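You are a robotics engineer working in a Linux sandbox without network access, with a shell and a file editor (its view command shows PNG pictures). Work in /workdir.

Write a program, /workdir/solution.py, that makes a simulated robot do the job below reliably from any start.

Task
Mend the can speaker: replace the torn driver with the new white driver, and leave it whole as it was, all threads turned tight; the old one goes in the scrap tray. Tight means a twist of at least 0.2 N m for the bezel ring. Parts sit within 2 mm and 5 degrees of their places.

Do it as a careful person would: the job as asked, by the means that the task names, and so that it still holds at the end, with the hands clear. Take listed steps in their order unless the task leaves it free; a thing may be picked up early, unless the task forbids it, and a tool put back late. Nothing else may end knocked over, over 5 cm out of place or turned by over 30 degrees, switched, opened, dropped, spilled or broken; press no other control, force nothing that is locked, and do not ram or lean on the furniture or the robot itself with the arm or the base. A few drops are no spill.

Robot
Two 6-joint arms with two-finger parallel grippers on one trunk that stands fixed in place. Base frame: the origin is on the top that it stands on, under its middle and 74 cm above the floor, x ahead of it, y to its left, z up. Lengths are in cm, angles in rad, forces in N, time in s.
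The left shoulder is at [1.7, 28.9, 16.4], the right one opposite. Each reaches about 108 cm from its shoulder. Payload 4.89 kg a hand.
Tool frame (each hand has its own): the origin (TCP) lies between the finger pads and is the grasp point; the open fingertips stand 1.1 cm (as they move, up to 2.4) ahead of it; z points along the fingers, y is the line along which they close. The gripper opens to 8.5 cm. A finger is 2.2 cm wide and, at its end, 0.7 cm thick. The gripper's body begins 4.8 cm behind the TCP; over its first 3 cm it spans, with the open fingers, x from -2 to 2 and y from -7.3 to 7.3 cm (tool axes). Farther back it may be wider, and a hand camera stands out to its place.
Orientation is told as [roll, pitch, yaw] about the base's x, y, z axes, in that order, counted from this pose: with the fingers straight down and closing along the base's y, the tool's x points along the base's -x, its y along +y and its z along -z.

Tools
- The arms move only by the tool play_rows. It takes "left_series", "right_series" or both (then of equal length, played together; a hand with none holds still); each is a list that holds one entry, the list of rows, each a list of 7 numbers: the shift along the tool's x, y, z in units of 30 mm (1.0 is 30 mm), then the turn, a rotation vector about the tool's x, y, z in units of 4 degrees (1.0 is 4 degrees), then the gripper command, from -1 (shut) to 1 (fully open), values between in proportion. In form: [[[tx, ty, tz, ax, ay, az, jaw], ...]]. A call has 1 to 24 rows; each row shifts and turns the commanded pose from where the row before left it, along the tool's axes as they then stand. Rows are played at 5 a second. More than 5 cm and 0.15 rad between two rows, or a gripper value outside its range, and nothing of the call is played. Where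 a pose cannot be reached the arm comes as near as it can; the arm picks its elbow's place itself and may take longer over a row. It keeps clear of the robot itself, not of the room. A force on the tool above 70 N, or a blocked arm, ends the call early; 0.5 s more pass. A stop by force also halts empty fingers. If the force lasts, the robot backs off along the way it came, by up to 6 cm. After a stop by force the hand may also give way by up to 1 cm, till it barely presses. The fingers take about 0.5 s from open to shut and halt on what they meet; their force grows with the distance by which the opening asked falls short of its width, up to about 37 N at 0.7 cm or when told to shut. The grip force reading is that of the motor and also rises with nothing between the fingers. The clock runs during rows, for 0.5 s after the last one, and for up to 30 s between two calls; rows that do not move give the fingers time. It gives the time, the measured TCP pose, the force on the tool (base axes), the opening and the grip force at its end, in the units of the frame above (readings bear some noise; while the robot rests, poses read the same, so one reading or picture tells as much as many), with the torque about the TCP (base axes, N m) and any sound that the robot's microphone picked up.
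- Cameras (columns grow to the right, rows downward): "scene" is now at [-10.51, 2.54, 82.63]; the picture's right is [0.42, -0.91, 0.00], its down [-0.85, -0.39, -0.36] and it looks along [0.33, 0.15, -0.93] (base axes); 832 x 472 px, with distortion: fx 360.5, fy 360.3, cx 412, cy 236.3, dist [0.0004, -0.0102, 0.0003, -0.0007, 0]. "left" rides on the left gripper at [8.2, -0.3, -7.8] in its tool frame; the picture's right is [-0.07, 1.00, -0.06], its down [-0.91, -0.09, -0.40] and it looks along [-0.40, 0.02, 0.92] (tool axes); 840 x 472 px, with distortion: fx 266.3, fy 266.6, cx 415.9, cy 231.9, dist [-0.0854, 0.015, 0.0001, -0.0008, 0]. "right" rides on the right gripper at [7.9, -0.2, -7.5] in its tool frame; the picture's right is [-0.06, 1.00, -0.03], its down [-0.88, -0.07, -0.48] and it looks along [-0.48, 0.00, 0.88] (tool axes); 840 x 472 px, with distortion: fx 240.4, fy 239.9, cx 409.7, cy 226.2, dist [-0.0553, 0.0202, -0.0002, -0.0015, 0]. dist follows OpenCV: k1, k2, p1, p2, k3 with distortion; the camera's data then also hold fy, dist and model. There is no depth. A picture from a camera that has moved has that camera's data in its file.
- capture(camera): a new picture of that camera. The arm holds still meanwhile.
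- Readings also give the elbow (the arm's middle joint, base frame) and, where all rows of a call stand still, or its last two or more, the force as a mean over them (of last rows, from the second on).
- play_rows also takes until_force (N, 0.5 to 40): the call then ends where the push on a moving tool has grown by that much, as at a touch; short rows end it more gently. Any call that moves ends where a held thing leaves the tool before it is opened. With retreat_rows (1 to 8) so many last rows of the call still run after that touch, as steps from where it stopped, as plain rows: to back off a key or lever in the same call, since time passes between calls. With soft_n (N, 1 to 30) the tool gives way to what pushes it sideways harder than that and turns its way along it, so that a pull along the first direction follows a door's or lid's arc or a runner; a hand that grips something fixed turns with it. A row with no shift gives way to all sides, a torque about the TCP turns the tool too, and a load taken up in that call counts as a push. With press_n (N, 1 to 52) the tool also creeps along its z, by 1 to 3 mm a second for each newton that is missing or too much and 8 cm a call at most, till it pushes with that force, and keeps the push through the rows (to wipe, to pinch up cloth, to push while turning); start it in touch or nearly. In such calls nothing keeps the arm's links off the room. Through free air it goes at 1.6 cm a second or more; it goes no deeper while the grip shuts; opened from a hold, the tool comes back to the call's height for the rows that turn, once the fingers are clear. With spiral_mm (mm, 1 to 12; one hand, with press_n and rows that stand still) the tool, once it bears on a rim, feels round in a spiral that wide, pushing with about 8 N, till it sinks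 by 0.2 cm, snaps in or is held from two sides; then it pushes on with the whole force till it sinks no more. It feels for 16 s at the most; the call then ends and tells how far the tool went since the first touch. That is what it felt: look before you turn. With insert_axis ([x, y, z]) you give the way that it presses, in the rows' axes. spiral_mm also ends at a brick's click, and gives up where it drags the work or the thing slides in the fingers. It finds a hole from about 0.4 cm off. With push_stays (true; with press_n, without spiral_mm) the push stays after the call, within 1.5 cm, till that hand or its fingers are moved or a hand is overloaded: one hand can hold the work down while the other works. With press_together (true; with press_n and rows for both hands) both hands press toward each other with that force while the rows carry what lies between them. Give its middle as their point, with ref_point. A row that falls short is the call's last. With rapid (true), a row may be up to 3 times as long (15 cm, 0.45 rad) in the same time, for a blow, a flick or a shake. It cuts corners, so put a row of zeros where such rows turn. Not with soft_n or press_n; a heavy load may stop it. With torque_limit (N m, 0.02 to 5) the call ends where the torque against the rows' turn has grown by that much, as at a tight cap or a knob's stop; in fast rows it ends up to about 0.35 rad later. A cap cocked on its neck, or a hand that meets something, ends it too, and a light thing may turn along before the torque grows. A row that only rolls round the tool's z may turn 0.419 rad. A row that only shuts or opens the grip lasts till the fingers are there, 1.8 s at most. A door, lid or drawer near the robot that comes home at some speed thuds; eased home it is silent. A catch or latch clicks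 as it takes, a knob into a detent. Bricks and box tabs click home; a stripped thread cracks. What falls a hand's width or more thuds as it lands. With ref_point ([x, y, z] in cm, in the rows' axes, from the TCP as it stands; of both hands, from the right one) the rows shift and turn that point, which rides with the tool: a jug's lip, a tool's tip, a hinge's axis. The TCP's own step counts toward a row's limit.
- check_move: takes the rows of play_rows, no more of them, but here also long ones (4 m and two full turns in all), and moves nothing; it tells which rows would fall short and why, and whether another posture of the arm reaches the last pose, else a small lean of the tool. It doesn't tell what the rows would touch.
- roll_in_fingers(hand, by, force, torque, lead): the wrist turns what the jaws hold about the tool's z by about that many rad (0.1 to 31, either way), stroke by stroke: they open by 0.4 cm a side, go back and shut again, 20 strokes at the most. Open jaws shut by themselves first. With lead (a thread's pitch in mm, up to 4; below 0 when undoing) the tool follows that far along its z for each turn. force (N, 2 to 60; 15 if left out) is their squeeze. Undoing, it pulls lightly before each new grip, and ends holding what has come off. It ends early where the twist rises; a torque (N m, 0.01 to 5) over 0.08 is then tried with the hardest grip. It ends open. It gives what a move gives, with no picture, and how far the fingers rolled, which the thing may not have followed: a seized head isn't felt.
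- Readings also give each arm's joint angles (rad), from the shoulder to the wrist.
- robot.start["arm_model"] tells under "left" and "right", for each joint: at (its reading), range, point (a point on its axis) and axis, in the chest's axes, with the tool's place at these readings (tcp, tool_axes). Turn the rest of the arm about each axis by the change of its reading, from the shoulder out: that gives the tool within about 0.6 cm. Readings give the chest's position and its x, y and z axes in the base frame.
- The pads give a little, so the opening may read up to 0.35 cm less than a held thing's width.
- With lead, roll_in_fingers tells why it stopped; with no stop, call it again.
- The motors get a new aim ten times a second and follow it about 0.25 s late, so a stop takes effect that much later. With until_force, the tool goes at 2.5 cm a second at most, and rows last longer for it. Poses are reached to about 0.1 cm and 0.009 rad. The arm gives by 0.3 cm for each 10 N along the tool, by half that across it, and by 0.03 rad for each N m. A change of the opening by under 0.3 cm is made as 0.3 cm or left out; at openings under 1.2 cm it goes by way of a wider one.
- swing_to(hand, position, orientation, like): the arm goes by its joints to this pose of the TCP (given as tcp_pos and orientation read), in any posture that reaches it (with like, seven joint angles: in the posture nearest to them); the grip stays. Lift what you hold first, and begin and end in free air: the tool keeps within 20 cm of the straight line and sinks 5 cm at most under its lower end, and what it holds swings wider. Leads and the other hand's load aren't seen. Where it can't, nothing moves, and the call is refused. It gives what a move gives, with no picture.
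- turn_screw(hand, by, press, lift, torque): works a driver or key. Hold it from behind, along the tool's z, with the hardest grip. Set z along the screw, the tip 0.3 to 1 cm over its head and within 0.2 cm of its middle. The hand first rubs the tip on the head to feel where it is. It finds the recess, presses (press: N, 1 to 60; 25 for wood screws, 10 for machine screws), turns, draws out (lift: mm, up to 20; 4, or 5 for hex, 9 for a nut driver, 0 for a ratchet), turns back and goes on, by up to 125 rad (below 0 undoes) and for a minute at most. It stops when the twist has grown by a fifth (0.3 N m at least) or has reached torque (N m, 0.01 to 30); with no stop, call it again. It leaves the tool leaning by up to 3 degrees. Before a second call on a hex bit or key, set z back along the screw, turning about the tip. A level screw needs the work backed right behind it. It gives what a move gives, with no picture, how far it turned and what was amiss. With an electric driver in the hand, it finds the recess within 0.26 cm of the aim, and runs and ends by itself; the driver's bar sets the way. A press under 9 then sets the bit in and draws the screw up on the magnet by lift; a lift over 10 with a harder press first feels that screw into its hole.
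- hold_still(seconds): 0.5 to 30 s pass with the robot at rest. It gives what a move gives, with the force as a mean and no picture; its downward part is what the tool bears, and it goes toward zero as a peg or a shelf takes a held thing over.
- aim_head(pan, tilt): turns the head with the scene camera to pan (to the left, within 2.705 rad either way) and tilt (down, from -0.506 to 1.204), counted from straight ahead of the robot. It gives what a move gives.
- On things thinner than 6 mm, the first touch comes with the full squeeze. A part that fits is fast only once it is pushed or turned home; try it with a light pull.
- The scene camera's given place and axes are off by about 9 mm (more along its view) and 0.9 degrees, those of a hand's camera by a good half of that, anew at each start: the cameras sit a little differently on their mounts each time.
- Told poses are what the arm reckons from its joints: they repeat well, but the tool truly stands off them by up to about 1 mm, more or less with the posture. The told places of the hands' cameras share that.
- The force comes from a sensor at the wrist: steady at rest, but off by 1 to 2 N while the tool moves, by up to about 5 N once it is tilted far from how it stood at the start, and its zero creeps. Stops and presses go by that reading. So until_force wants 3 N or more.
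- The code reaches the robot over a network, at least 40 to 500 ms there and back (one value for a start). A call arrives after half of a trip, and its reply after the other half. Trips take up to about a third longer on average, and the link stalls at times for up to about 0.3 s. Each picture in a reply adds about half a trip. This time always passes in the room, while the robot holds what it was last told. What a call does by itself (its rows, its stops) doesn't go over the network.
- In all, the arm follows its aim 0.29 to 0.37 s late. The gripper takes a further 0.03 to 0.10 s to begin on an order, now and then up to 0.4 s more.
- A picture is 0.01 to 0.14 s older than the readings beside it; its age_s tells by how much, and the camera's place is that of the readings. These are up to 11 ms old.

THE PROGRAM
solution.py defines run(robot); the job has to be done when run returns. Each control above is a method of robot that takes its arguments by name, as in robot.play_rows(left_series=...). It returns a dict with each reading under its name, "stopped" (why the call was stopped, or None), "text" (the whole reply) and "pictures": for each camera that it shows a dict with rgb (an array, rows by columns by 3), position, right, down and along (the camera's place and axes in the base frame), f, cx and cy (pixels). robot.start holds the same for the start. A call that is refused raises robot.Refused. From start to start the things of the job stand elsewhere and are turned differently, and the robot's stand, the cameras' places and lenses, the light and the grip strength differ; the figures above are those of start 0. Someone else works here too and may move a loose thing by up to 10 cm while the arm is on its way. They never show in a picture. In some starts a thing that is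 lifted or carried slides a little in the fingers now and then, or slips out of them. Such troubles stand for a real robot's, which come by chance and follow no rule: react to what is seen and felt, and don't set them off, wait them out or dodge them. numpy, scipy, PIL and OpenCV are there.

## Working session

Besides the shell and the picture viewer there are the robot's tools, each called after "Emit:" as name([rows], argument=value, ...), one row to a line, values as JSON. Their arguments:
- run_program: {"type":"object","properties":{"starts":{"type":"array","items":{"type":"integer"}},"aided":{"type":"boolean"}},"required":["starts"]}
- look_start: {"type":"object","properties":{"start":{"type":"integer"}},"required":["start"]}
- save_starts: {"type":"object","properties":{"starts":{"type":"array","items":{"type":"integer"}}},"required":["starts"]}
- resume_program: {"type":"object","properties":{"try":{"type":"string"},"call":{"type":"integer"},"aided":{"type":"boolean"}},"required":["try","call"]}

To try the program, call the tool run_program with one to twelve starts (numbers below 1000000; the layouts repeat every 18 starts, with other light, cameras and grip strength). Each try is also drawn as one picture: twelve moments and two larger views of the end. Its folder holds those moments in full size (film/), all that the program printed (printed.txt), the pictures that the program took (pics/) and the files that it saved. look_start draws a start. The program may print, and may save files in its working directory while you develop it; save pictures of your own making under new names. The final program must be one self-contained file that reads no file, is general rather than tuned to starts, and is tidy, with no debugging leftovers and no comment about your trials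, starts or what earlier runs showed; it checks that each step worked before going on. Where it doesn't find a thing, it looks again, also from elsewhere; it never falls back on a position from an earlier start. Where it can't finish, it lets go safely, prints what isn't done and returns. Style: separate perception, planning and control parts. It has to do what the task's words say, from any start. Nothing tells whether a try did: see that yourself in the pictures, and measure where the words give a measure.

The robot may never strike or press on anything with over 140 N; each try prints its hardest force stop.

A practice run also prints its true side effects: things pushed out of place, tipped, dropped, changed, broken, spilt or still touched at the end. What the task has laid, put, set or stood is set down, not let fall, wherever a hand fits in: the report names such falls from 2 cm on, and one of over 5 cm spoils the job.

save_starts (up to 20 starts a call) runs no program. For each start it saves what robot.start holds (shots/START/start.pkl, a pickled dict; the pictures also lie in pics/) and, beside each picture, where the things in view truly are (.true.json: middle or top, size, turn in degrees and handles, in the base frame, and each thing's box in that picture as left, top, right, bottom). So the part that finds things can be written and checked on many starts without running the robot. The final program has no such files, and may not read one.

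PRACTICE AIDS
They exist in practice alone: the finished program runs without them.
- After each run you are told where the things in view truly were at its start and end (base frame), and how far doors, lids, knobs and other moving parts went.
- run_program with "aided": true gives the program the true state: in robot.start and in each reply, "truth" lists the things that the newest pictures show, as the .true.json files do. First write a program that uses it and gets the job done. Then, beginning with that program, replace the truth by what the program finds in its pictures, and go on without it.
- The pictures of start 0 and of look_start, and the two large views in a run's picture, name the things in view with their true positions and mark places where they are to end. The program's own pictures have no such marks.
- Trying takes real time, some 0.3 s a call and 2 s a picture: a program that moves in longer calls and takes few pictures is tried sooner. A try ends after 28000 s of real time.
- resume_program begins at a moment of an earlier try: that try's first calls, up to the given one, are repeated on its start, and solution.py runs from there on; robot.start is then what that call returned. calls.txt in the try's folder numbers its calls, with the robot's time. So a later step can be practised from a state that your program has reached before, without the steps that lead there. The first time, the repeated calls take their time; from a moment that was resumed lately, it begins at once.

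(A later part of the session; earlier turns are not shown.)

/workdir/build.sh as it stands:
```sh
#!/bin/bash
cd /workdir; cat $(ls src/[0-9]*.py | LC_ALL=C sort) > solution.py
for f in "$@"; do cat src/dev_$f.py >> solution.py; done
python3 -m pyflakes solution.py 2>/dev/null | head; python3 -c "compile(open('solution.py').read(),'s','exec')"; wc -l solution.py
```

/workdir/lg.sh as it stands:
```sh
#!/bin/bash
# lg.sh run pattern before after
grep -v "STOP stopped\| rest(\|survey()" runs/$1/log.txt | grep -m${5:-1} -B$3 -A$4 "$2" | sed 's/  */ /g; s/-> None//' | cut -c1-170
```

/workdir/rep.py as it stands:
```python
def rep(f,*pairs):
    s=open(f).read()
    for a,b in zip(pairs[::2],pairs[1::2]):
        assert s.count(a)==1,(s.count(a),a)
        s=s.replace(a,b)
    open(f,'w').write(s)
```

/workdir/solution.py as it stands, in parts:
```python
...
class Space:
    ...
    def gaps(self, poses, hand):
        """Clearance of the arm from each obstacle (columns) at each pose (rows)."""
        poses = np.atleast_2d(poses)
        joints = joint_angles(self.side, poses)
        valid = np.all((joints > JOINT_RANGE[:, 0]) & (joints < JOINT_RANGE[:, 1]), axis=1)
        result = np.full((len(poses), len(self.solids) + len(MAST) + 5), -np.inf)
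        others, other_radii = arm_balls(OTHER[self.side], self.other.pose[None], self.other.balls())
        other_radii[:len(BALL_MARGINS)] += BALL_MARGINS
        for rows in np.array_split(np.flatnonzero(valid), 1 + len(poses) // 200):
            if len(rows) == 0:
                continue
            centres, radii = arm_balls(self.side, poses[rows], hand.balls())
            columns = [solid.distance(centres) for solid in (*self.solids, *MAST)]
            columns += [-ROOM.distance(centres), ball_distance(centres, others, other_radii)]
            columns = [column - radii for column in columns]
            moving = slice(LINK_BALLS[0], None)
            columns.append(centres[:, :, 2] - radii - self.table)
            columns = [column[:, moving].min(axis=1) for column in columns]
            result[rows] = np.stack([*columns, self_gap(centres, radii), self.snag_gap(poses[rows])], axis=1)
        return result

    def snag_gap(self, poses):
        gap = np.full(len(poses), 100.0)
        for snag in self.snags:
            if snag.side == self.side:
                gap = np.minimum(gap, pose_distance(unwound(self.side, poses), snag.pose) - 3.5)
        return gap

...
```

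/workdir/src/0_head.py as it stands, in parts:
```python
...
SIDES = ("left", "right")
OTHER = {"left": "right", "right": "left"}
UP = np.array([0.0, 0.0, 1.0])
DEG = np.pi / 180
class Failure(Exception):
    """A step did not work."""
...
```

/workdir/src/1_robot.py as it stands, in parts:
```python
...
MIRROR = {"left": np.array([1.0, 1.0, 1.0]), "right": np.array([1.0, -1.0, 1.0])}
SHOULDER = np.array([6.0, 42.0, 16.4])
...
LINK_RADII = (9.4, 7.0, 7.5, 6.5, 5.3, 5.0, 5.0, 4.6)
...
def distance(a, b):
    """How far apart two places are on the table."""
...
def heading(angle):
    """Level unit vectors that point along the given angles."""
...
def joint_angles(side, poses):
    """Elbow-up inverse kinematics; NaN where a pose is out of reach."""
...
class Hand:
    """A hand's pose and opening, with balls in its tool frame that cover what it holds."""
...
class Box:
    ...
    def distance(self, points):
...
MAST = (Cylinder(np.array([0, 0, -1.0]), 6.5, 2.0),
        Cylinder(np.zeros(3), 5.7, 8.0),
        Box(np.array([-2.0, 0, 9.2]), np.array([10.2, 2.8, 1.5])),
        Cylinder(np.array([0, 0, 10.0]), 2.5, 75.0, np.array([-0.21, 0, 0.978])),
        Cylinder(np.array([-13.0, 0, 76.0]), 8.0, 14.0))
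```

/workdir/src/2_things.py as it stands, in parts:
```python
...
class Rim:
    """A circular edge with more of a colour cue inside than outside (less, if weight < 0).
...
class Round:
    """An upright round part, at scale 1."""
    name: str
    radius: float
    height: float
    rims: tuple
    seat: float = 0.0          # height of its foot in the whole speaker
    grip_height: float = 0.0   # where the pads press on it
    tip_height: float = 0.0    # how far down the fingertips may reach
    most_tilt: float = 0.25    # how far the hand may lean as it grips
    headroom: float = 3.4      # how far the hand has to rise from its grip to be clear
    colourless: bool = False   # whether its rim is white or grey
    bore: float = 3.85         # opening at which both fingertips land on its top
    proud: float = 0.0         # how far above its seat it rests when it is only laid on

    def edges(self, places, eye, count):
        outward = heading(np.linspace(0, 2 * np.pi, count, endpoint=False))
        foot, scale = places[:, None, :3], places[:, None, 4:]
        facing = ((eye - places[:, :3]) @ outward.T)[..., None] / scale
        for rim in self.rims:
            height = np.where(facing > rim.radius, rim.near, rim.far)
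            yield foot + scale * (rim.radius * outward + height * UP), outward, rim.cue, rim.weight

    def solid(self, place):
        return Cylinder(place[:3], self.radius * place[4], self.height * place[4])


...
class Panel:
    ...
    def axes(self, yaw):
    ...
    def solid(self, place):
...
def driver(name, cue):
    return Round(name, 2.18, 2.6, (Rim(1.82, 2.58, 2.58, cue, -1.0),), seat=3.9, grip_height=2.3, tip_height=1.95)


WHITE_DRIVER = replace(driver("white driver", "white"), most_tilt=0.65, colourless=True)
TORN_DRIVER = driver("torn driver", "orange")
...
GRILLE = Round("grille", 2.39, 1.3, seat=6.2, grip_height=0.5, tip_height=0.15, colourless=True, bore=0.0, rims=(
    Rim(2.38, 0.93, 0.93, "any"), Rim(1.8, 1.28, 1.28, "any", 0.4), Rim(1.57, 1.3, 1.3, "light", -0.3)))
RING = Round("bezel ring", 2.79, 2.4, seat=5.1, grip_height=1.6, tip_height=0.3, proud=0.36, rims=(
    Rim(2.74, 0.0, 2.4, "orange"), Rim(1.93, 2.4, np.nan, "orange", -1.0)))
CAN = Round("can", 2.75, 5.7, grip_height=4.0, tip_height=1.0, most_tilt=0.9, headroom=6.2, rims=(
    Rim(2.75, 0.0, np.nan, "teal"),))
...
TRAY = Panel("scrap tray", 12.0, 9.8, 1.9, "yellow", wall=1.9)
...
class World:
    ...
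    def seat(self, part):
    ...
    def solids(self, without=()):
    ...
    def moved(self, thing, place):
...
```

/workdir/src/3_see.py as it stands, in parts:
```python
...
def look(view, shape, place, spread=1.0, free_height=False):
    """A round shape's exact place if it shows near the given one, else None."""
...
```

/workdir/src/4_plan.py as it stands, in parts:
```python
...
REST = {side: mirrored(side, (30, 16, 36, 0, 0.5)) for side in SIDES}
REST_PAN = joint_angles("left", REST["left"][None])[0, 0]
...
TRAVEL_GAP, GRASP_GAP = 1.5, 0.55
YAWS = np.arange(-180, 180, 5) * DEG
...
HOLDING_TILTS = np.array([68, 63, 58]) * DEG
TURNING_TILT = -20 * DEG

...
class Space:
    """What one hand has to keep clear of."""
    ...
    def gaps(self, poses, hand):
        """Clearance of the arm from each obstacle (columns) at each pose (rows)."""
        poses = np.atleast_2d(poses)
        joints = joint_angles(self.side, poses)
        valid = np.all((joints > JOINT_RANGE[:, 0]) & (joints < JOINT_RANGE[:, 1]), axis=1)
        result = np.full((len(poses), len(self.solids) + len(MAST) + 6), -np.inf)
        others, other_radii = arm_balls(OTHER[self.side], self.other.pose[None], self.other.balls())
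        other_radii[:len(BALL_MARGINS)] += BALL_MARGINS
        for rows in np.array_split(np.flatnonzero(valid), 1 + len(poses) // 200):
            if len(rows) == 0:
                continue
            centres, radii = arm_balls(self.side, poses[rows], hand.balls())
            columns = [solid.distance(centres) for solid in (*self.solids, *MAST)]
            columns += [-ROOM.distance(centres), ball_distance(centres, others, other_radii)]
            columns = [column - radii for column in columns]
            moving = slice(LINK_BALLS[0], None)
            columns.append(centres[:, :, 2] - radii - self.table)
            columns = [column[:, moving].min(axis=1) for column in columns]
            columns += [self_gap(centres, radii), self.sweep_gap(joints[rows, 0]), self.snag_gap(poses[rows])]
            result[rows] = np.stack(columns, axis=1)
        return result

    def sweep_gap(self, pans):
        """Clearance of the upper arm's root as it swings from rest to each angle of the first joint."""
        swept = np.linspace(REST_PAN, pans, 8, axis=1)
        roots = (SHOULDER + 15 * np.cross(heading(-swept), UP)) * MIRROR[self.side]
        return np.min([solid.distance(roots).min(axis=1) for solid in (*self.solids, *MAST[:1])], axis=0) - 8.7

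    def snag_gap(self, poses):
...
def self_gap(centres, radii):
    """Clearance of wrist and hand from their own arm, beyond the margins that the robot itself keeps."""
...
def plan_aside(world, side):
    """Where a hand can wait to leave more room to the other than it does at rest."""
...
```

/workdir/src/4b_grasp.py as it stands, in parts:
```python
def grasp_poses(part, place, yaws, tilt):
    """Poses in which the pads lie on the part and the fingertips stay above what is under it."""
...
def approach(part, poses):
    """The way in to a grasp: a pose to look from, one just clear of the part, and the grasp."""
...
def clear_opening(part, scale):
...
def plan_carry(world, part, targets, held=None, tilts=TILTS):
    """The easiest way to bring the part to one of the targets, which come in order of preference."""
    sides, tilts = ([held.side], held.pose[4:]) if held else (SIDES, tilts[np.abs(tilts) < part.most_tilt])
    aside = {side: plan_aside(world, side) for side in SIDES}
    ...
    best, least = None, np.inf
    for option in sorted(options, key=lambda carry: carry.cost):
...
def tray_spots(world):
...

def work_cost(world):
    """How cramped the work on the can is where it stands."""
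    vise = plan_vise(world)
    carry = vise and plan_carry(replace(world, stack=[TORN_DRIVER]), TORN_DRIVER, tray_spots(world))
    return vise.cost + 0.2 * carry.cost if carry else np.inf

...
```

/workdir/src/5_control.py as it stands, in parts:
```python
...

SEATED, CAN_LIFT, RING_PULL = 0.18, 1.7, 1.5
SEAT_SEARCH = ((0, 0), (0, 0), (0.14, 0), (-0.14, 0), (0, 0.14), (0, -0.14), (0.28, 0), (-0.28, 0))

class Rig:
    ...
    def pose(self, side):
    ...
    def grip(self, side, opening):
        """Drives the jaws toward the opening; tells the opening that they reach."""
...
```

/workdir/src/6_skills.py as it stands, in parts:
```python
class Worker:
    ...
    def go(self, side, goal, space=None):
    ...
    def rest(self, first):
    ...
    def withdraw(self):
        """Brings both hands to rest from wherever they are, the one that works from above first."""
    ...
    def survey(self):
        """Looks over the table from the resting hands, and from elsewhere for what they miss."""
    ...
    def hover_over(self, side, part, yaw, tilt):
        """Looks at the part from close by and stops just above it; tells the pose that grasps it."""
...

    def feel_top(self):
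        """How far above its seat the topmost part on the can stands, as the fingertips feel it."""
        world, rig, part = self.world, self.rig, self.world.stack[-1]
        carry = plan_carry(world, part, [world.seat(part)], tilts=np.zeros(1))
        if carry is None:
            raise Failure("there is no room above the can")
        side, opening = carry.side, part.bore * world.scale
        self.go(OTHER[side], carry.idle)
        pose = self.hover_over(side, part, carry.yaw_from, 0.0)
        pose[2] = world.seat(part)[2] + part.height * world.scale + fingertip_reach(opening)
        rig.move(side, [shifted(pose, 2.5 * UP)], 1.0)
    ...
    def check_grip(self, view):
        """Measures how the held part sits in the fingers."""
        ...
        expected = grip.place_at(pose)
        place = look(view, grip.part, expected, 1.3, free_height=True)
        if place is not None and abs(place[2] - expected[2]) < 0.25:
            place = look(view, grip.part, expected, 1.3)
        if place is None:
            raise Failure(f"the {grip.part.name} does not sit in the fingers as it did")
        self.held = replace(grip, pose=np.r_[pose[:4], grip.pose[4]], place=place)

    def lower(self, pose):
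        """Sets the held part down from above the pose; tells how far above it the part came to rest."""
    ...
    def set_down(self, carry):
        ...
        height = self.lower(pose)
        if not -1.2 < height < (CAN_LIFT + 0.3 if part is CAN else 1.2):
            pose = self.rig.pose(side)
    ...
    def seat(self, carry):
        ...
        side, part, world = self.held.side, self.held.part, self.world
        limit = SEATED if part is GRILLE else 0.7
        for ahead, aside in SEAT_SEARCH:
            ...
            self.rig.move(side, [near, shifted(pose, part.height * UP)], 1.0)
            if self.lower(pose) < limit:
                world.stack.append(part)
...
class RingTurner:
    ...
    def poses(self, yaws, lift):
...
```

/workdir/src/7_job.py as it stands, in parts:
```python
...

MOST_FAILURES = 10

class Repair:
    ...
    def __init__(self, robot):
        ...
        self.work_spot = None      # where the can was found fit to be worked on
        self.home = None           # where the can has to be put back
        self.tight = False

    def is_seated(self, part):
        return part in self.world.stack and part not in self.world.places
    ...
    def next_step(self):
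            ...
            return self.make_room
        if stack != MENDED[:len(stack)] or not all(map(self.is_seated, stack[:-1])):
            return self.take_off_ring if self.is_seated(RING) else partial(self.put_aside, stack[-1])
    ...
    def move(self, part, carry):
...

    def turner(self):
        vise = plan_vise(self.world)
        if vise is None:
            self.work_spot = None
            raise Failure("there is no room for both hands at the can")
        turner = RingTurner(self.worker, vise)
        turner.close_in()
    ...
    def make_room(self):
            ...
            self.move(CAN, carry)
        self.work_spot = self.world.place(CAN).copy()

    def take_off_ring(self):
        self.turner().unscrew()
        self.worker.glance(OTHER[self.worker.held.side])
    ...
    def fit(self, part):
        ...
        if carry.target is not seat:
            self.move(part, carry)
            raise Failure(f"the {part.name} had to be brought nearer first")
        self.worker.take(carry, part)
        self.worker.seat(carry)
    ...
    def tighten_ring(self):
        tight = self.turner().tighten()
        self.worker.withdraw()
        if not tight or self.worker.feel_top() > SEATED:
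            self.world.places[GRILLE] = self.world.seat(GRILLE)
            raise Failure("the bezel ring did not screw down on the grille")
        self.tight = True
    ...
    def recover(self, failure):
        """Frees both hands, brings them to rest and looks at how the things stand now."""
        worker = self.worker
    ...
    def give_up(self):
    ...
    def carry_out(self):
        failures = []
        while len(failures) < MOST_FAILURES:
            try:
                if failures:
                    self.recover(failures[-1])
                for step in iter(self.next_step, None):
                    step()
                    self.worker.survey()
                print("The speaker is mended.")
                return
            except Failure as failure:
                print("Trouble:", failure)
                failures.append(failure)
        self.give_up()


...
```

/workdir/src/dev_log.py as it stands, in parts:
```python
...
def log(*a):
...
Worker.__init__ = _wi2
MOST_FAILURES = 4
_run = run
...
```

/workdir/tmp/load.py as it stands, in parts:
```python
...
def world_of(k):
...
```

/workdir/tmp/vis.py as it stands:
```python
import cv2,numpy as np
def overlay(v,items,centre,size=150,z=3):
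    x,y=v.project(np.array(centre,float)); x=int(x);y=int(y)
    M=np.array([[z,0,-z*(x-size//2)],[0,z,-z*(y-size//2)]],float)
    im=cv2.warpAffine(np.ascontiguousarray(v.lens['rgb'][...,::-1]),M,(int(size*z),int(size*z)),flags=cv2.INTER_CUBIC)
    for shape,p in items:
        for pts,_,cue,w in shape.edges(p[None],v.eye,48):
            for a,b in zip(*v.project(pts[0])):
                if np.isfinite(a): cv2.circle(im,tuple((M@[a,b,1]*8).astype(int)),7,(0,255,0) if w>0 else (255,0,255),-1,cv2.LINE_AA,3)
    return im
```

```bash
cd /workdir && cat > tmp/t7.py <<'EOF'
exec(open('tmp/load.py').read())
for k in (122,):
    w=world_of(k)
    w=w.moved(CAN,np.r_[17,2,w.places[CAN][2:]]); w.stack=[TORN_DRIVER]
    side='left'
    names=[t.name for t in w.places if t is not TRAY]+['mast%d'%i for i in range(5)]+['room','other','table','self','sweep','snag']
    sp=Space(side,w.table-.6,w.solids(without=[TRAY]),Hand(plan_aside(w,'right')),[])
    for t in tray_spots(w)[::2]:
      for tilt in np.array([0,12,-12,24,-24])*DEG:
        st=approach(TORN_DRIVER,grasp_poses(TORN_DRIVER,t,YAWS,tilt))
        G=np.array([sp.gaps(p,Hand(REST[side],clear_opening(TORN_DRIVER,w.scale))) for p in st])
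        g=G.min(axis=0); i=np.argmax(g.min(axis=1)); o=np.argsort(g[i])[:3]
        print(t[:2],round(tilt/DEG),round(YAWS[i]/DEG),[(names[j],round(g[i,j],1),int(G[:,i,j].argmin())) for j in o], joint_angles(side,st[2][[i]])[0])
EOF
python3 tmp/t7.py | sed 's/np.float64//g'
```

```text
[ 6.6  15.38] 0 -125 [('room', (-8.1), 1), ('self', (2.3), 2), ('table', (3.4), 2)] [ 1.02 -0.36  2.71  2.35  1.57 -1.16]
[ 6.6  15.38] 12 -80 [('room', (-2.5), 1), ('table', (3.3), 2), ('mast2', (4.9), 2)] [ 1.09 -0.2   2.56  2.16  1.63 -0.3 ]
[ 6.6  15.38] -12 105 [('room', (-7.1), 0), ('mast2', (1.0), 2), ('table', (3.3), 2)] [ 1.07 -0.2   2.56  2.16  1.62  2.91]
[ 6.6  15.38] 24 -65 [('table', (3.2), 2), ('mast2', (3.3), 2), ('room', (3.4), 1)] [ 1.06 -0.05  2.43  1.96  1.6  -0.07]
[ 6.6  15.38] -24 100 [('mast2', (-0.9), 2), ('room', (-0.7), 0), ('mast1', (2.1), 2)] [ 1.14 -0.04  2.42  1.97  1.68  2.9 ]
[ 6.81 14.19] 0 -125 [('room', (-6.6), 1), ('self', (3.1), 2), ('table', (3.4), 2)] [ 1.04 -0.31  2.68  2.37  1.57 -1.14]
[ 6.81 14.19] 12 -80 [('room', (-1.1), 1), ('table', (3.3), 2), ('mast2', (3.8), 2)] [ 1.1  -0.16  2.53  2.17  1.63 -0.29]
[ 6.81 14.19] -12 105 [('room', (-5.7), 0), ('mast2', (0.3), 2), ('table', (3.3), 2)] [ 1.09 -0.16  2.53  2.17  1.62  2.92]
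[ 6.81 14.19] 24 -40 [('mast1', (3.0), 2), ('room', (3.1), 1), ('table', (3.2), 2)] [ 0.93 -0.08  2.45  1.97  1.48  0.22]
[ 6.81 14.19] -24 140 [('room', (-0.6), 0), ('can', (0.7), 2), ('mast1', (3.0), 2)] [ 0.93 -0.08  2.45  1.97  1.48 -2.93]
[ 7.02 13.01] 0 -125 [('room', (-5.0), 1), ('table', (3.4), 2), ('self', (4.0), 2)] [ 1.06 -0.26  2.65  2.39  1.57 -1.13]
[ 7.02 13.01] 12 -80 [('room', (0.3), 1), ('mast2', (2.7), 2), ('table', (3.3), 2)] [ 1.11 -0.12  2.5   2.18  1.63 -0.28]
[ 7.02 13.01] -12 100 [('room', (-4.3), 0), ('mast2', (-0.7), 2), ('mast1', (3.3), 2)] [ 1.11 -0.12  2.5   2.18  1.63  2.86]
[ 7.02 13.01] 24 -20 [('mast2', (2.5), 2), ('room', (2.5), 1), ('mast1', (3.2), 2)] [ 0.85 -0.11  2.49  2.01  1.38  0.46]
[ 7.02 13.01] -24 140 [('can', (0.3), 2), ('room', (0.6), 0), ('mast2', (2.1), 2)] [ 0.95 -0.04  2.42  1.97  1.47 -2.91]
```

```bash
cd /workdir && python3 - <<'EOF'
from rep import rep
rep('src/4_plan.py',
'''        result = np.full((len(poses), len(self.solids) + len(MAST) + 6), -np.inf)''',
'''        valid &= self.can_swing_to(joints[:, 0])
        result = np.full((len(poses), len(self.solids) + len(MAST) + 5), -np.inf)''',
'''            columns += [self_gap(centres, radii), self.sweep_gap(joints[rows, 0]), self.snag_gap(poses[rows])]
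            result[rows] = np.stack(columns, axis=1)
        return result

    def sweep_gap(self, pans):
        """Clearance of the upper arm's root as it swings from rest to each angle of the first joint."""
        swept = np.linspace(REST_PAN, pans, 8, axis=1)
        roots = (SHOULDER + 15 * np.cross(heading(-swept), UP)) * MIRROR[self.side]
        return np.min([solid.distance(roots).min(axis=1) for solid in (*self.solids, *MAST[:1])], axis=0) - 8.7
''',
'''            result[rows] = np.stack([*columns, self_gap(centres, radii), self.snag_gap(poses[rows])], axis=1)
        return result

    def can_swing_to(self, pans):
        """Whether the upper arm's root meets no narrow pass between rest and each angle of the first joint."""
        roots = (SHOULDER + 15 * np.cross(heading(-np.linspace(REST_PAN, pans, 8)), UP)) * MIRROR[self.side]
        gaps = np.min([solid.distance(roots) for solid in (*self.solids, *MAST)], axis=0) - LINK_RADII[2] - 1.0
        return gaps.min(axis=0) >= np.minimum(gaps[[0, -1]].min(axis=0), TRAVEL_GAP)
''')
rep('src/2_things.py',
'''    return Round(name, 2.18, 2.6, (Rim(1.82, 2.58, 2.58, cue, -1.0),), seat=3.9, grip_height=2.3, tip_height=1.95)''',
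'''    return Round(name, 2.18, 2.6, seat=3.9, grip_height=2.3, tip_height=1.95, most_tilt=0.65, rims=(
        Rim(1.82, 2.58, 2.58, cue, -1.0),))''',
'''most_tilt=0.65, colourless=True)''','''colourless=True)''')
rep('src/4b_grasp.py',
'''    sides, tilts = ([held.side], held.pose[4:]) if held else (SIDES, tilts[np.abs(tilts) < part.most_tilt])''',
'''    most_tilt = MOST_TILT_ON_CAN if part in world.stack else part.most_tilt
    sides, tilts = ([held.side], held.pose[4:]) if held else (SIDES, tilts[np.abs(tilts) < most_tilt])''',
'''    carry = vise and plan_carry(replace(world, stack=[TORN_DRIVER]), TORN_DRIVER, tray_spots(world))
    return vise.cost + 0.2 * carry.cost if carry else np.inf''',
'''    if vise is None:
        return np.inf
    carry = plan_carry(replace(world, stack=[TORN_DRIVER]), TORN_DRIVER, tray_spots(world))
    return vise.cost + (0.2 * carry.cost if carry else 1.0)''')
rep('src/4_plan.py','''TURNING_TILT = -20 * DEG''','''TURNING_TILT, MOST_TILT_ON_CAN = -20 * DEG, 14 * DEG''')
EOF
(python3 tmp/t2.py 104 113 > tmp/a.txt &  python3 tmp/t2.py 122 121 > tmp/b.txt; wait; cat tmp/a.txt tmp/b.txt)
```

```text
104 [10.6  1.3] move l t12 15>15 c2.1[17.  2.] vise r t63 y-60 [90] c1.8 | torn l t12 -80>-80 c3.1 | white l* t-12 -45>-45 c2.8 63.7
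      views [12, 5] feel l t0 0>0 c0.8 l t0 0>0 c0.8
113 [13.2  2.4] move r t0 -15>-25 c1.0[17.  2.] vise l t63 y15 [90] c1.8 | torn r* t0 -50>-50 c1.7 | white r t0 0>0 c1.0 10.2
      views [12, 12] feel r t0 0>0 c0.8 r t0 0>0 c0.8
122 [10.5  1.5] move l t12 20>20 c2.1[17.  2.] vise r t63 y-65 [90] c1.8 | torn None | white l* t-12 -45>-45 c2.7 192.1
      views [12, 5] feel l t0 0>0 c0.8 l t0 0>0 c0.8
121 [ 3.1 11.3] move r* t12 20>20 c2.7[15.  8.] vise l t63 y50 [90] c1.8 | torn r* t0 -5>-5 c1.7 | white l* t12 5>5 c2.4 32.8
      views [10, 12] feel r t0 0>0 c0.8 r t0 0>0 c0.8
```

```bash
cd /workdir && cat > tmp/t7.py <<'EOF'
import glob,re,numpy as np
np.set_printoptions(precision=2,suppress=True)
S={}
for d in sorted(glob.glob('/workdir/runs/03[45]_*')+glob.glob('/workdir/runs/025_*')):
    L=open(d+'/log.txt').read().split('\n')
    for i,l in enumerate(L):
        if 'check_grip()' in l and 'FAIL' not in l:
            ms=[re.search(r'look (.*) pic (\d+) moved \[(.*?)\] err \[(.*?)\]',x) for x in L[i+1:i+3]]
            ms=[m for m in ms if m and m[1]!='can']
            if not ms: print(d[-3:],L[i+1][:100]); continue
            m=ms[-1]; mv=np.array(m[3].split(),float); er=np.array(m[4].split(),float)
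            S.setdefault(m[1],[]).append(np.r_[mv,er])
            if np.linalg.norm(mv)>0.11: print(d[-3:],m[1],m[2],mv,er)
for k,v in S.items(): v=np.array(v); print(k,np.sort(np.linalg.norm(v[:,:2],axis=1)),'\n err',np.sort(np.linalg.norm(v[:,3:5],axis=1)),'\n unc',np.sort(np.linalg.norm(v[:,3:5]-v[:,:2],axis=1)))
EOF
python3 tmp/t7.py; python3 tmp/tw.py 034;  python3 tmp/tw.py 035; for r in runs/03[45]_*; do grep -h "lower(" $r/log.txt | sed 's/.*-> //' | tr -d '\n'; echo; done
```

```text
100 white driver 37 [-0.02  0.14  0.  ] [-0.   -0.   -0.07]
100 grille 42 [0.11 0.1  0.  ] [-0.03  0.08 -0.16]
105 grille 46 [-0.12 -0.06  0.  ] [-0.07 -0.01  0.14]
107 grille 42 [0.02 0.13 0.  ] [ 0.05  0.13 -0.03]
112 grille 44 [-0.01 -0.14  0.  ] [ 0.03 -0.07  0.04]
113  384.0 #187     look white driver pic 39 moved [-0.03  0.02 -0.  ] err  score 0.98
113  443.3 #223     look grille pic 44 moved [-0.1  -0.03  0.03] err  score 0.58
113  500.0 #256     look bezel ring pic 49 moved [0.02 0.1  0.07] err  score 0.95
114 white driver 39 [-0.29 -0.    1.03] [-0.01 -0.01  0.14]
114 grille 55 [0.1  0.11 0.  ] [ 0.08  0.05 -0.09]
114 bezel ring 60 [-0.07 -0.1   0.  ] [ 0.05 -0.06 -0.  ]
115 white driver 38 [0.09 0.11 0.  ] [0.04 0.02 0.04]
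115 grille 43 [-0.05  0.11  0.  ] [-0.05 -0.03  0.08]
116 grille 44 [-0.24 -0.03  0.  ] [-0.22 -0.01  0.51]
116 grille 54 [ 1.04  0.22 -0.77] [ 1.1   0.2  -0.56]
117 grille 51 [-0.02  0.11  0.  ] [-0.02  0.01 -0.04]
118 white driver 41 [-0.09 -0.    0.25] [-0.03 -0.08  0.2 ]
121 white driver 39 [-0.08  0.1   0.  ] [-0.24  0.03  0.13]
123 grille 44 [-0.1  0.1  0. ] [-0.1   0.19  0.1 ]
white driver [0.01 0.01 0.01 0.02 0.02 0.02 0.03 0.04 0.04 0.05 0.06 0.06 0.06 0.06
 0.06 0.07 0.07 0.09 0.09 0.09 0.09 0.1  0.1  0.13 0.14 0.14 0.29] 
 err [0.   0.01 0.01 0.03 0.03 0.04 0.04 0.06 0.07 0.07 0.07 0.08 0.09 0.09
 0.09 0.09 0.09 0.09 0.09 0.09 0.11 0.12 0.13 0.13 0.14 0.18 0.24] 
 unc [0.   0.02 0.02 0.03 0.04 0.04 0.05 0.05 0.06 0.06 0.06 0.07 0.07 0.08
 0.08 0.09 0.09 0.1  0.1  0.11 0.11 0.14 0.15 0.17 0.17 0.18 0.28]
grille [0.02 0.02 0.04 0.04 0.05 0.06 0.06 0.06 0.07 0.07 0.09 0.1  0.11 0.12
 0.13 0.13 0.14 0.14 0.15 0.15 0.24 1.06] 
 err [0.02 0.05 0.05 0.05 0.06 0.06 0.07 0.07 0.07 0.08 0.08 0.09 0.09 0.09
 0.09 0.13 0.13 0.14 0.19 0.21 0.22 1.12] 
 unc [0.03 0.03 0.05 0.06 0.06 0.06 0.07 0.07 0.07 0.08 0.09 0.09 0.09 0.1
 0.1  0.1  0.11 0.11 0.14 0.14 0.18 0.21]
bezel ring [0.   0.01 0.01 0.01 0.02 0.02 0.03 0.04 0.04 0.04 0.04 0.05 0.05 0.06
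 0.06 0.06 0.06 0.06 0.06 0.07 0.07 0.08 0.08 0.09 0.09 0.1  0.12] 
 err [0.03 0.03 0.03 0.03 0.04 0.04 0.04 0.05 0.05 0.05 0.06 0.06 0.07 0.07
 0.08 0.08 0.09 0.09 0.09 0.1  0.1  0.11 0.12 0.13 0.13 0.17 0.17] 
 unc [0.02 0.02 0.02 0.03 0.03 0.04 0.04 0.04 0.05 0.05 0.06 0.06 0.06 0.07
 0.07 0.07 0.07 0.07 0.08 0.08 0.08 0.1  0.1  0.12 0.13 0.13 0.14]
104 | 18 22 26 30 30 27 12 37 32 76  feel -0.01 0.03 0.47 0.02 | seats 3 strokes 18 short 0
105 | 19 7 3 15 37 51 56  feel -0.16 -0.13 0.16 -0.16 | seats 3 strokes 16 short 0
106   feel | seats 0 strokes 7 short 0
107 | 17 28 33 21 33 34 35 54 65  feel -0.13 -0.10 0.32 -0.11 | seats 3 strokes 19 short 0
108 | 24 30 31 37 36 35 36 69  feel -0.10 -0.04 0.42 -0.04 | seats 4 strokes 20 short 0
109 | 30 28 36 39 40 41 44 69  feel -0.01 0.02 0.34 0.01 | seats 3 strokes 16 short 0
110 | 27 30 34 33 47 79  feel -0.08 -0.01 0.38 -0.03 | seats 3 strokes 22 short 0
111 | 35 27 38 25 33 32 69  feel -0.15 -0.14 0.20 -0.17 | seats 3 strokes 14 short 0
112 | 25 29 0 -1 -4 -5 0 -3 44 83  feel -0.07 -0.05 0.27 -0.06 | seats 3 strokes 15 short 0
113 | 24 25 27 31 36 38 37 36 66  feel -0.07 -0.04 0.31 -0.07 | seats 3 strokes 15 short 0
114 | 21 24 29 30 31 31 38 74  feel -0.03 -0.02 0.33 -0.02 | seats 11 strokes 16 short 0
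115 | 2 33 36 35 38 30 62  feel -0.06 -0.04 0.32 -0.05 | seats 3 strokes 15 short 0
116   feel -0.23 0.10 | seats 11 strokes 10 short 0
117 | 16 18 20 30 24 18 35 35 63  feel -0.04 -0.01 0.44 -0.01 | seats 3 strokes 22 short 0
118 | 2 -6 0 -6 -6 -5 0 36 59  feel -0.05 -0.00 0.30 -0.02 | seats 3 strokes 15 short 0
119 | 24 31 33 35 40 38 37 44  feel -0.15 -0.12 0.24 -0.15 | seats 3 strokes 15 short 0
120   feel | seats 0 strokes 0 short 0
121 | 8 26 30 32 29 36 24 45 46 72  feel -0.14 -0.09 0.33 -0.13 | seats 3 strokes 17 short 0
122   feel | seats 0 strokes 0 short 0
123 | 27 36 0 38 48 67  feel -0.18 -0.13 0.17 -0.15 | seats 4 strokes 17 short 0
-0.01 0.01 0.01 -0.00 0.33 -0.04 0.39 0.04 
-0.01 0.13 -0.01 -0.06 0.12 0.03 0.45 -0.02 
0.04 4.31 4.29 4.23 4.22 
2.70 -0.03 0.03 -0.02 -0.01 -0.05 0.36 
0.01 -0.05 0.02 0.00 0.51 0.26 0.00 0.37 -0.00 
1.79 0.21 0.02 -0.00 0.05 -0.06 0.48 0.01 
-0.24 0.07 0.00 -0.03 -0.02 0.37 
0.01 0.09 -0.01 -0.05 0.02 -0.00 0.54 0.02 
0.03 -0.16 0.11 0.03 0.03 -0.03 0.21 0.01 
1.62 -0.05 0.06 -0.00 0.00 0.09 0.32 0.04 
0.00 0.06 0.04 -0.01 0.89 0.87 0.90 0.89 0.90 0.89 0.88 0.89 0.19 -0.03 -0.04 0.29 -0.02 
0.12 0.04 -0.03 -0.01 0.12 0.27 
0.01 -0.05 0.43 -0.01 0.02 0.63 -0.52 1.33 1.32 1.30 1.30 1.32 1.28 1.28 1.31 1.29 
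0.00 0.02 0.03 0.00 0.01 -0.03 0.34 0.01 
0.10 0.06 0.27 0.23 -0.02 0.22 
0.01 0.14 0.04 -0.03 -0.03 -0.07 0.29 0.02 

-0.01 -0.01 0.12 0.02 0.01 -0.08 0.32 0.03 
0.01 
0.05 -0.01 0.49 -0.04 0.00 0.23 0.15 0.31 0.00 
```

```bash
cd /workdir && ./lg.sh 034_start107 "lower.*2.70" 8 10; echo;  ./lg.sh 034_start109 "lower.*1.79" 6 8; echo; ./lg.sh 035_start113 "lower.*1.62" 6 4
```

```text
 209.2 #106 go(right [ 30. -16. 36. -0. 0.5])  
 209.2 #106 put_aside(bezel ring)
 209.2 #106 planned(bezel ring [] [[29. -2. -0.71 0. 1.07] [19. 12. -0.71 0. 1.07] [17. 10. -0.71 0. 1.07]]) -> Carry(left t-20 -35>-20 [17. 10. -0.71]) 
 209.2 #106 move(bezel ring Carry(left t-20 -35>-20 [17. 10. -0.71]))
 209.2 #106 set_down(Carry(left t-20 -35>-20 [17. 10. -0.71]))
 209.2 #106 go(right [ 30. -16. 36. -0. 0.5])  
 212.3 #107 go(left [16.73 10.15 5.18 -0.35 -0.35])  
 218.0 #112 touch(left 4.82) -> 4.48 F[-0.9 0.7 7.4] M[0.13 0.05 0.02]
 218.0 #112 lower([16.73 10.15 1.78 -0.35 -0.35]) -> 2.70 
 219.2 #113 FAIL set_down(Carry(left t-20 -35>-20 [17. 10. -0.71])) the left hand was held up (the bezel ring found no firm stand)
 219.2 #113 recover()
 219.2 #113 note_loss()
 219.2 #113 -> False 
 219.2 #113 put_aside(bezel ring)
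 219.2 #113 planned(bezel ring [] [[29. -2. -0.71 0. 1.07] [19. 12. -0.71 0. 1.07] [17. 10. -0.71 0. 1.07]]) -> Carry(left t-20 -35>-40 [27. -4. -0.71]) 
 219.2 #113 move(bezel ring Carry(left t-20 -35>-40 [27. -4. -0.71]))
 219.2 #113 set_down(Carry(left t-20 -35>-40 [27. -4. -0.71]))
 219.2 #113 go(right [ 30. -16. 36. -0. 0.5])  
 223.9 #114 go(left [26.8 -3.77 5.18 -0.7 -0.35])  

 117.5 #56 shut_on(left can)  w 5.32 [12.28 -4.31 4.41 0.09 0. ] [-0.5 0.6 0. ]
 118.6 #57 move(can Carry(left t0 5>5 [15. -8. -0.47]))
 118.6 #57 set_down(Carry(left t0 5>5 [15. -8. -0.47]))
 118.6 #57 go(right [ 30. -16. 36. -0. 0.5])  
 120.2 #58 go(left [15.04 -8.02 6.11 0.09 0. ])  
 124.9 #63 touch(left 3.19) -> 6.20 F[0.4 0.8 2.5] M[0.03 0.06 0. ]
 124.9 #63 lower([15.04 -8.02 4.41 0.09 0. ]) -> 1.79 
 124.9 #63 let_go()
 131.8 #67 go(left [30. 16. 36. 0. 0.5])  
 132.9 #68 go(right [ 30. -16. 36. -0. 0.5])  
 132.9 #69 truth can speaker [15.0, -7.9, 2.4] yaw 61.0 tilt 0
 132.9 #69 truth domed grille [15.0, -7.9, 6.3] yaw 61.0 tilt 0
 132.9 #69 truth bezel ring [15.0, -7.9, 5.7] yaw 61.0 tilt 0
 132.9 #70 note_places([. .] [scrap tray spares board can]) -> [] 
 132.9 #70 take_off_ring()

 110.3 #53 shut_on(right can)  w 6.28 [13.01 2.44 5.2 -0.26 0. ] [0. 0.7 0.2]
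 113.2 #54 move(can Carry(right t0 -15>-25 [17. 2. -0.1]))
 113.2 #54 set_down(Carry(right t0 -15>-25 [17. 2. -0.1]))
 113.2 #54 go(left [30. 16. 36. 0. 0.5])  
 114.7 #55 go(right [16.99 2.02 6.9 -0.44 0. ])  
 118.6 #58 touch(right 3.16) -> 6.82 F[-1.3 -1.2 5.5] M[-0.07 -0.09 0.01]
 118.6 #58 lower([16.99 2.02 5.2 -0.44 0. ]) -> 1.62 
 118.6 #58 let_go()
 126.7 #62 go(right [ 30. -16. 36. -0. 0.5])  
 128.1 #63 go(left [30. 16. 36. 0. 0.5])  
 128.1 #65 note_places([. .] [scrap tray spares board can]) -> [] 
```

```bash
cd /workdir && python3 - <<'EOF'
from rep import rep
rep('src/2_things.py',
'''    proud: float = 0.0         # how far above its seat it rests when it is only laid on
''','''    proud: float = 0.0         # how far above its seat it rests when it is only laid on
    slide: float = 1.2         # how far it can slide in the fingers and still be held
''',
'''tip_height=0.3, proud=0.36, rims=(''','''tip_height=0.3, proud=0.36, slide=2.0, rims=(''',
'''most_tilt=0.9, headroom=6.2, rims=(''','''most_tilt=0.9, headroom=6.2, slide=2.0, rims=(''')
rep('src/5_control.py',
'''SEATED, CAN_LIFT, RING_PULL = 0.18, 1.7, 1.5
SEAT_SEARCH = ((0, 0), (0, 0), (0.14, 0), (-0.14, 0), (0, 0.14), (0, -0.14), (0.28, 0), (-0.28, 0))''',
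'''FLUSH, SLID, CAN_LIFT, RING_PULL = 0.13, 0.22, 1.7, 1.5
SEAT_SEARCH = ((0, 0), (0, 0), (0.14, 0), (-0.14, 0), (0, 0.14), (0, -0.14))''')
rep('src/6_skills.py',
'''    def feel_top(self):
        """How far above its seat the topmost part on the can stands, as the fingertips feel it."""
        world, rig, part = self.world, self.rig, self.world.stack[-1]
        carry = plan_carry(world, part, [world.seat(part)], tilts=np.zeros(1))
        if carry is None:
            raise Failure("there is no room above the can")
        side, opening = carry.side, part.bore * world.scale
        self.go(OTHER[side], carry.idle)
        pose = self.hover_over(side, part, carry.yaw_from, 0.0)
''','''    def feel_top(self, part, reach):
        """How far above its seat a part on the can stands, as the fingertips feel it."""
        world, rig, side = self.world, self.rig, reach.side
        opening = part.bore * world.scale
        self.go(OTHER[side], reach.idle)
        pose = self.hover_over(side, part, reach.yaw_from, 0.0)
''',
'''        place = look(view, grip.part, expected, 1.3, free_height=True)
        if place is not None and abs(place[2] - expected[2]) < 0.25:
            place = look(view, grip.part, expected, 1.3)
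        if place is None:
            raise Failure(f"the {grip.part.name} does not sit in the fingers as it did")
''','''        place = look(view, grip.part, expected)
        if place is None or distance(place, expected) > SLID:
            raise Failure(f"the {grip.part.name} has slid in the fingers")
''',
'''        if not -1.2 < height < (CAN_LIFT + 0.3 if part is CAN else 1.2):''','''        if not -1.2 < height < part.slide:''',
'''        limit = SEATED if part is GRILLE else 0.7''','''        limit = 0.18 if part is GRILLE else 0.7''',
'''            if self.lower(pose) < limit:''','''            if -0.4 < self.lower(pose) < limit:''')
rep('src/4b_grasp.py',
'''def work_cost(world):''','''def plan_feeling(world):
    """How a hand comes straight down on the can."""
    return plan_carry(replace(world, stack=[]), WHITE_DRIVER, [world.seat(WHITE_DRIVER)], tilts=np.zeros(1))


def work_cost(world):''')
EOF
grep -n "SEATED" src/*.py
```

```text
src/7_job.py:115:        if self.worker.feel_top() > 1.4 * part.proud + SEATED:
src/7_job.py:122:        if not tight or self.worker.feel_top() > SEATED:
```

```bash
cd /workdir && python3 - <<'EOF'
from rep import rep
rep('src/4b_grasp.py',
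'''    return plan_carry(replace(world, stack=[]), WHITE_DRIVER, [world.seat(WHITE_DRIVER)], tilts=np.zeros(1))''',
'''    seat = world.seat(GRILLE)
    return plan_carry(world.moved(GRILLE, seat), GRILLE, [seat], tilts=np.zeros(1))''',
'''    if vise is None:
        return np.inf
    carry = plan_carry(replace(world, stack=[TORN_DRIVER]), TORN_DRIVER, tray_spots(world))
    return vise.cost + (0.2 * carry.cost if carry else 1.0)''',
'''    if vise is None or plan_feeling(world) is None:
        return np.inf
    carry = plan_carry(replace(world, stack=[TORN_DRIVER]), TORN_DRIVER, tray_spots(world))
    return vise.cost + (0.2 * carry.cost if carry else 0.7)''')
rep('src/7_job.py',
'''MOST_FAILURES = 10''','''MOST_STEPS = 32''',
'''        self.home = None           # where the can has to be put back
''','''        self.home = None           # where the can has to be put back
        self.feeling = None        # how a hand comes down on the can to feel its top
        self.felt_whole = None     # what it felt before the speaker was opened
''',
'''not all(map(self.is_seated, stack[:-1])):''','''not all(map(self.is_seated, stack)):''',
'''        self.work_spot = self.world.place(CAN).copy()

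    def take_off_ring(self):
''','''        self.feeling = plan_feeling(self.world)
        if self.feeling is None:
            raise Failure("there is no room to work on the can")
        self.work_spot = self.world.place(CAN).copy()

    def take_off_ring(self):
        if self.felt_whole is None:
            self.felt_whole = self.worker.feel_top(GRILLE, self.feeling)
''',
'''            self.move(part, carry)
            raise Failure(f"the {part.name} had to be brought nearer first")
''','''            self.move(part, carry)
            return
''',
'''        if self.worker.feel_top() > 1.4 * part.proud + SEATED:
            self.world.places[part] = self.world.seat(part)
            raise Failure(f"the {part.name} stands too high")''',
'''        if not self.stands_right(part, 1.4 * part.proud):
            self.world.places[part] = self.world.seat(part)
            raise Failure(f"the {part.name} does not stand at its height")''',
'''        if not tight or self.worker.feel_top() > SEATED:''','''        if not (tight and self.stands_right(RING)):''',
'''    def turner(self):''','''    def stands_right(self, part, proud=0.0):
        return -2 * FLUSH < self.worker.feel_top(part, self.feeling) - self.felt_whole < proud + FLUSH

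    def turner(self):''',
'''        failures = []
        while len(failures) < MOST_FAILURES:
            try:
                if failures:
                    self.recover(failures[-1])
                for step in iter(self.next_step, None):
                    step()
                    self.worker.survey()
                print("The speaker is mended.")
                return
            except Failure as failure:
                print("Trouble:", failure)
                failures.append(failure)
        self.give_up()
''','''        step = self.get_ready
        for _ in range(MOST_STEPS):
            try:
                step()
                if self.ready:
                    self.worker.survey()
                step = self.next_step()
            except Failure as failure:
                print("Trouble:", failure)
                step = partial(self.recover, failure)
            if step is None:
                print("The speaker is mended.")
                return
        self.give_up()
''',
'''        """Frees both hands, brings them to rest and looks at how the things stand now."""''','''        """Frees both hands and brings them to rest."""''',
'''        worker.withdraw()
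        if self.ready:
            worker.survey()
''','''        worker.withdraw()
''')
rep('src/dev_log.py','MOST_FAILURES = 4','MOST_STEPS = 22')
EOF
./build.sh log
```

```text
1751 solution.py
```

```bash
cd /workdir && cat > tmp/t7.py <<'EOF'
exec(open('tmp/load.py').read())
import matplotlib; matplotlib.use('Agg')
import matplotlib.pyplot as plt
EOF
python3 tmp/t7.py 2>&1 | tail -1; cat > tmp/draw.py <<'EOF'
def draw(w,title=''):
    im=np.full((330,400,3),255,np.uint8); P=lambda p:(int(200-p[1]*3.6),int(200-p[0]*3.6))
    for t,p in w.places.items():
        if isinstance(t,Panel):
            a,b=t.axes(p[3]); c=[p[:3]+p[4]*(i*a*t.length/2+j*b*t.width/2) for i,j in((1,1),(1,-1),(-1,-1),(-1,1))]
            cv2.polylines(im,[np.array([P(x) for x in c])],True,{'leaflet':(0,0,0),'scrap tray':(0,200,220),'spares board':(80,130,180)}[t.name],2)
        else: cv2.circle(im,P(p),int(t.radius*3.6),{'can':(140,140,0),'white driver':(200,0,200)}.get(t.name,(0,120,200)),-1)
    for p,r in(((0,0),6),((6,42),9),((6,-42),9)): cv2.circle(im,P(p),int(r*3.6),(128,128,128),1)
    cv2.line(im,P((w.front_edge@[1,55],55)),P((w.front_edge@[1,-55],-55)),(0,0,255))
    cv2.putText(im,title,(5,20),0,.6,(0,0,0),2); cv2.rectangle(im,(0,0),(399,329),(0,0,0)); return im
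EOF
cat > tmp/t7.py <<'EOF'
exec(open('tmp/load.py').read()); exec(open('tmp/draw.py').read())
ims=[draw(world_of(k),str(k)) for k in (0,1,4,5,6,10,13,14,16,16,2,3,7,8,9,11,12,15,17,17)]
cv2.imwrite('tmp/lay.png',np.vstack([np.hstack(ims[i:i+5]) for i in range(0,20,5)]))
EOF
python3 tmp/t7.py
```

```text
ModuleNotFoundError: No module named 'matplotlib'
```

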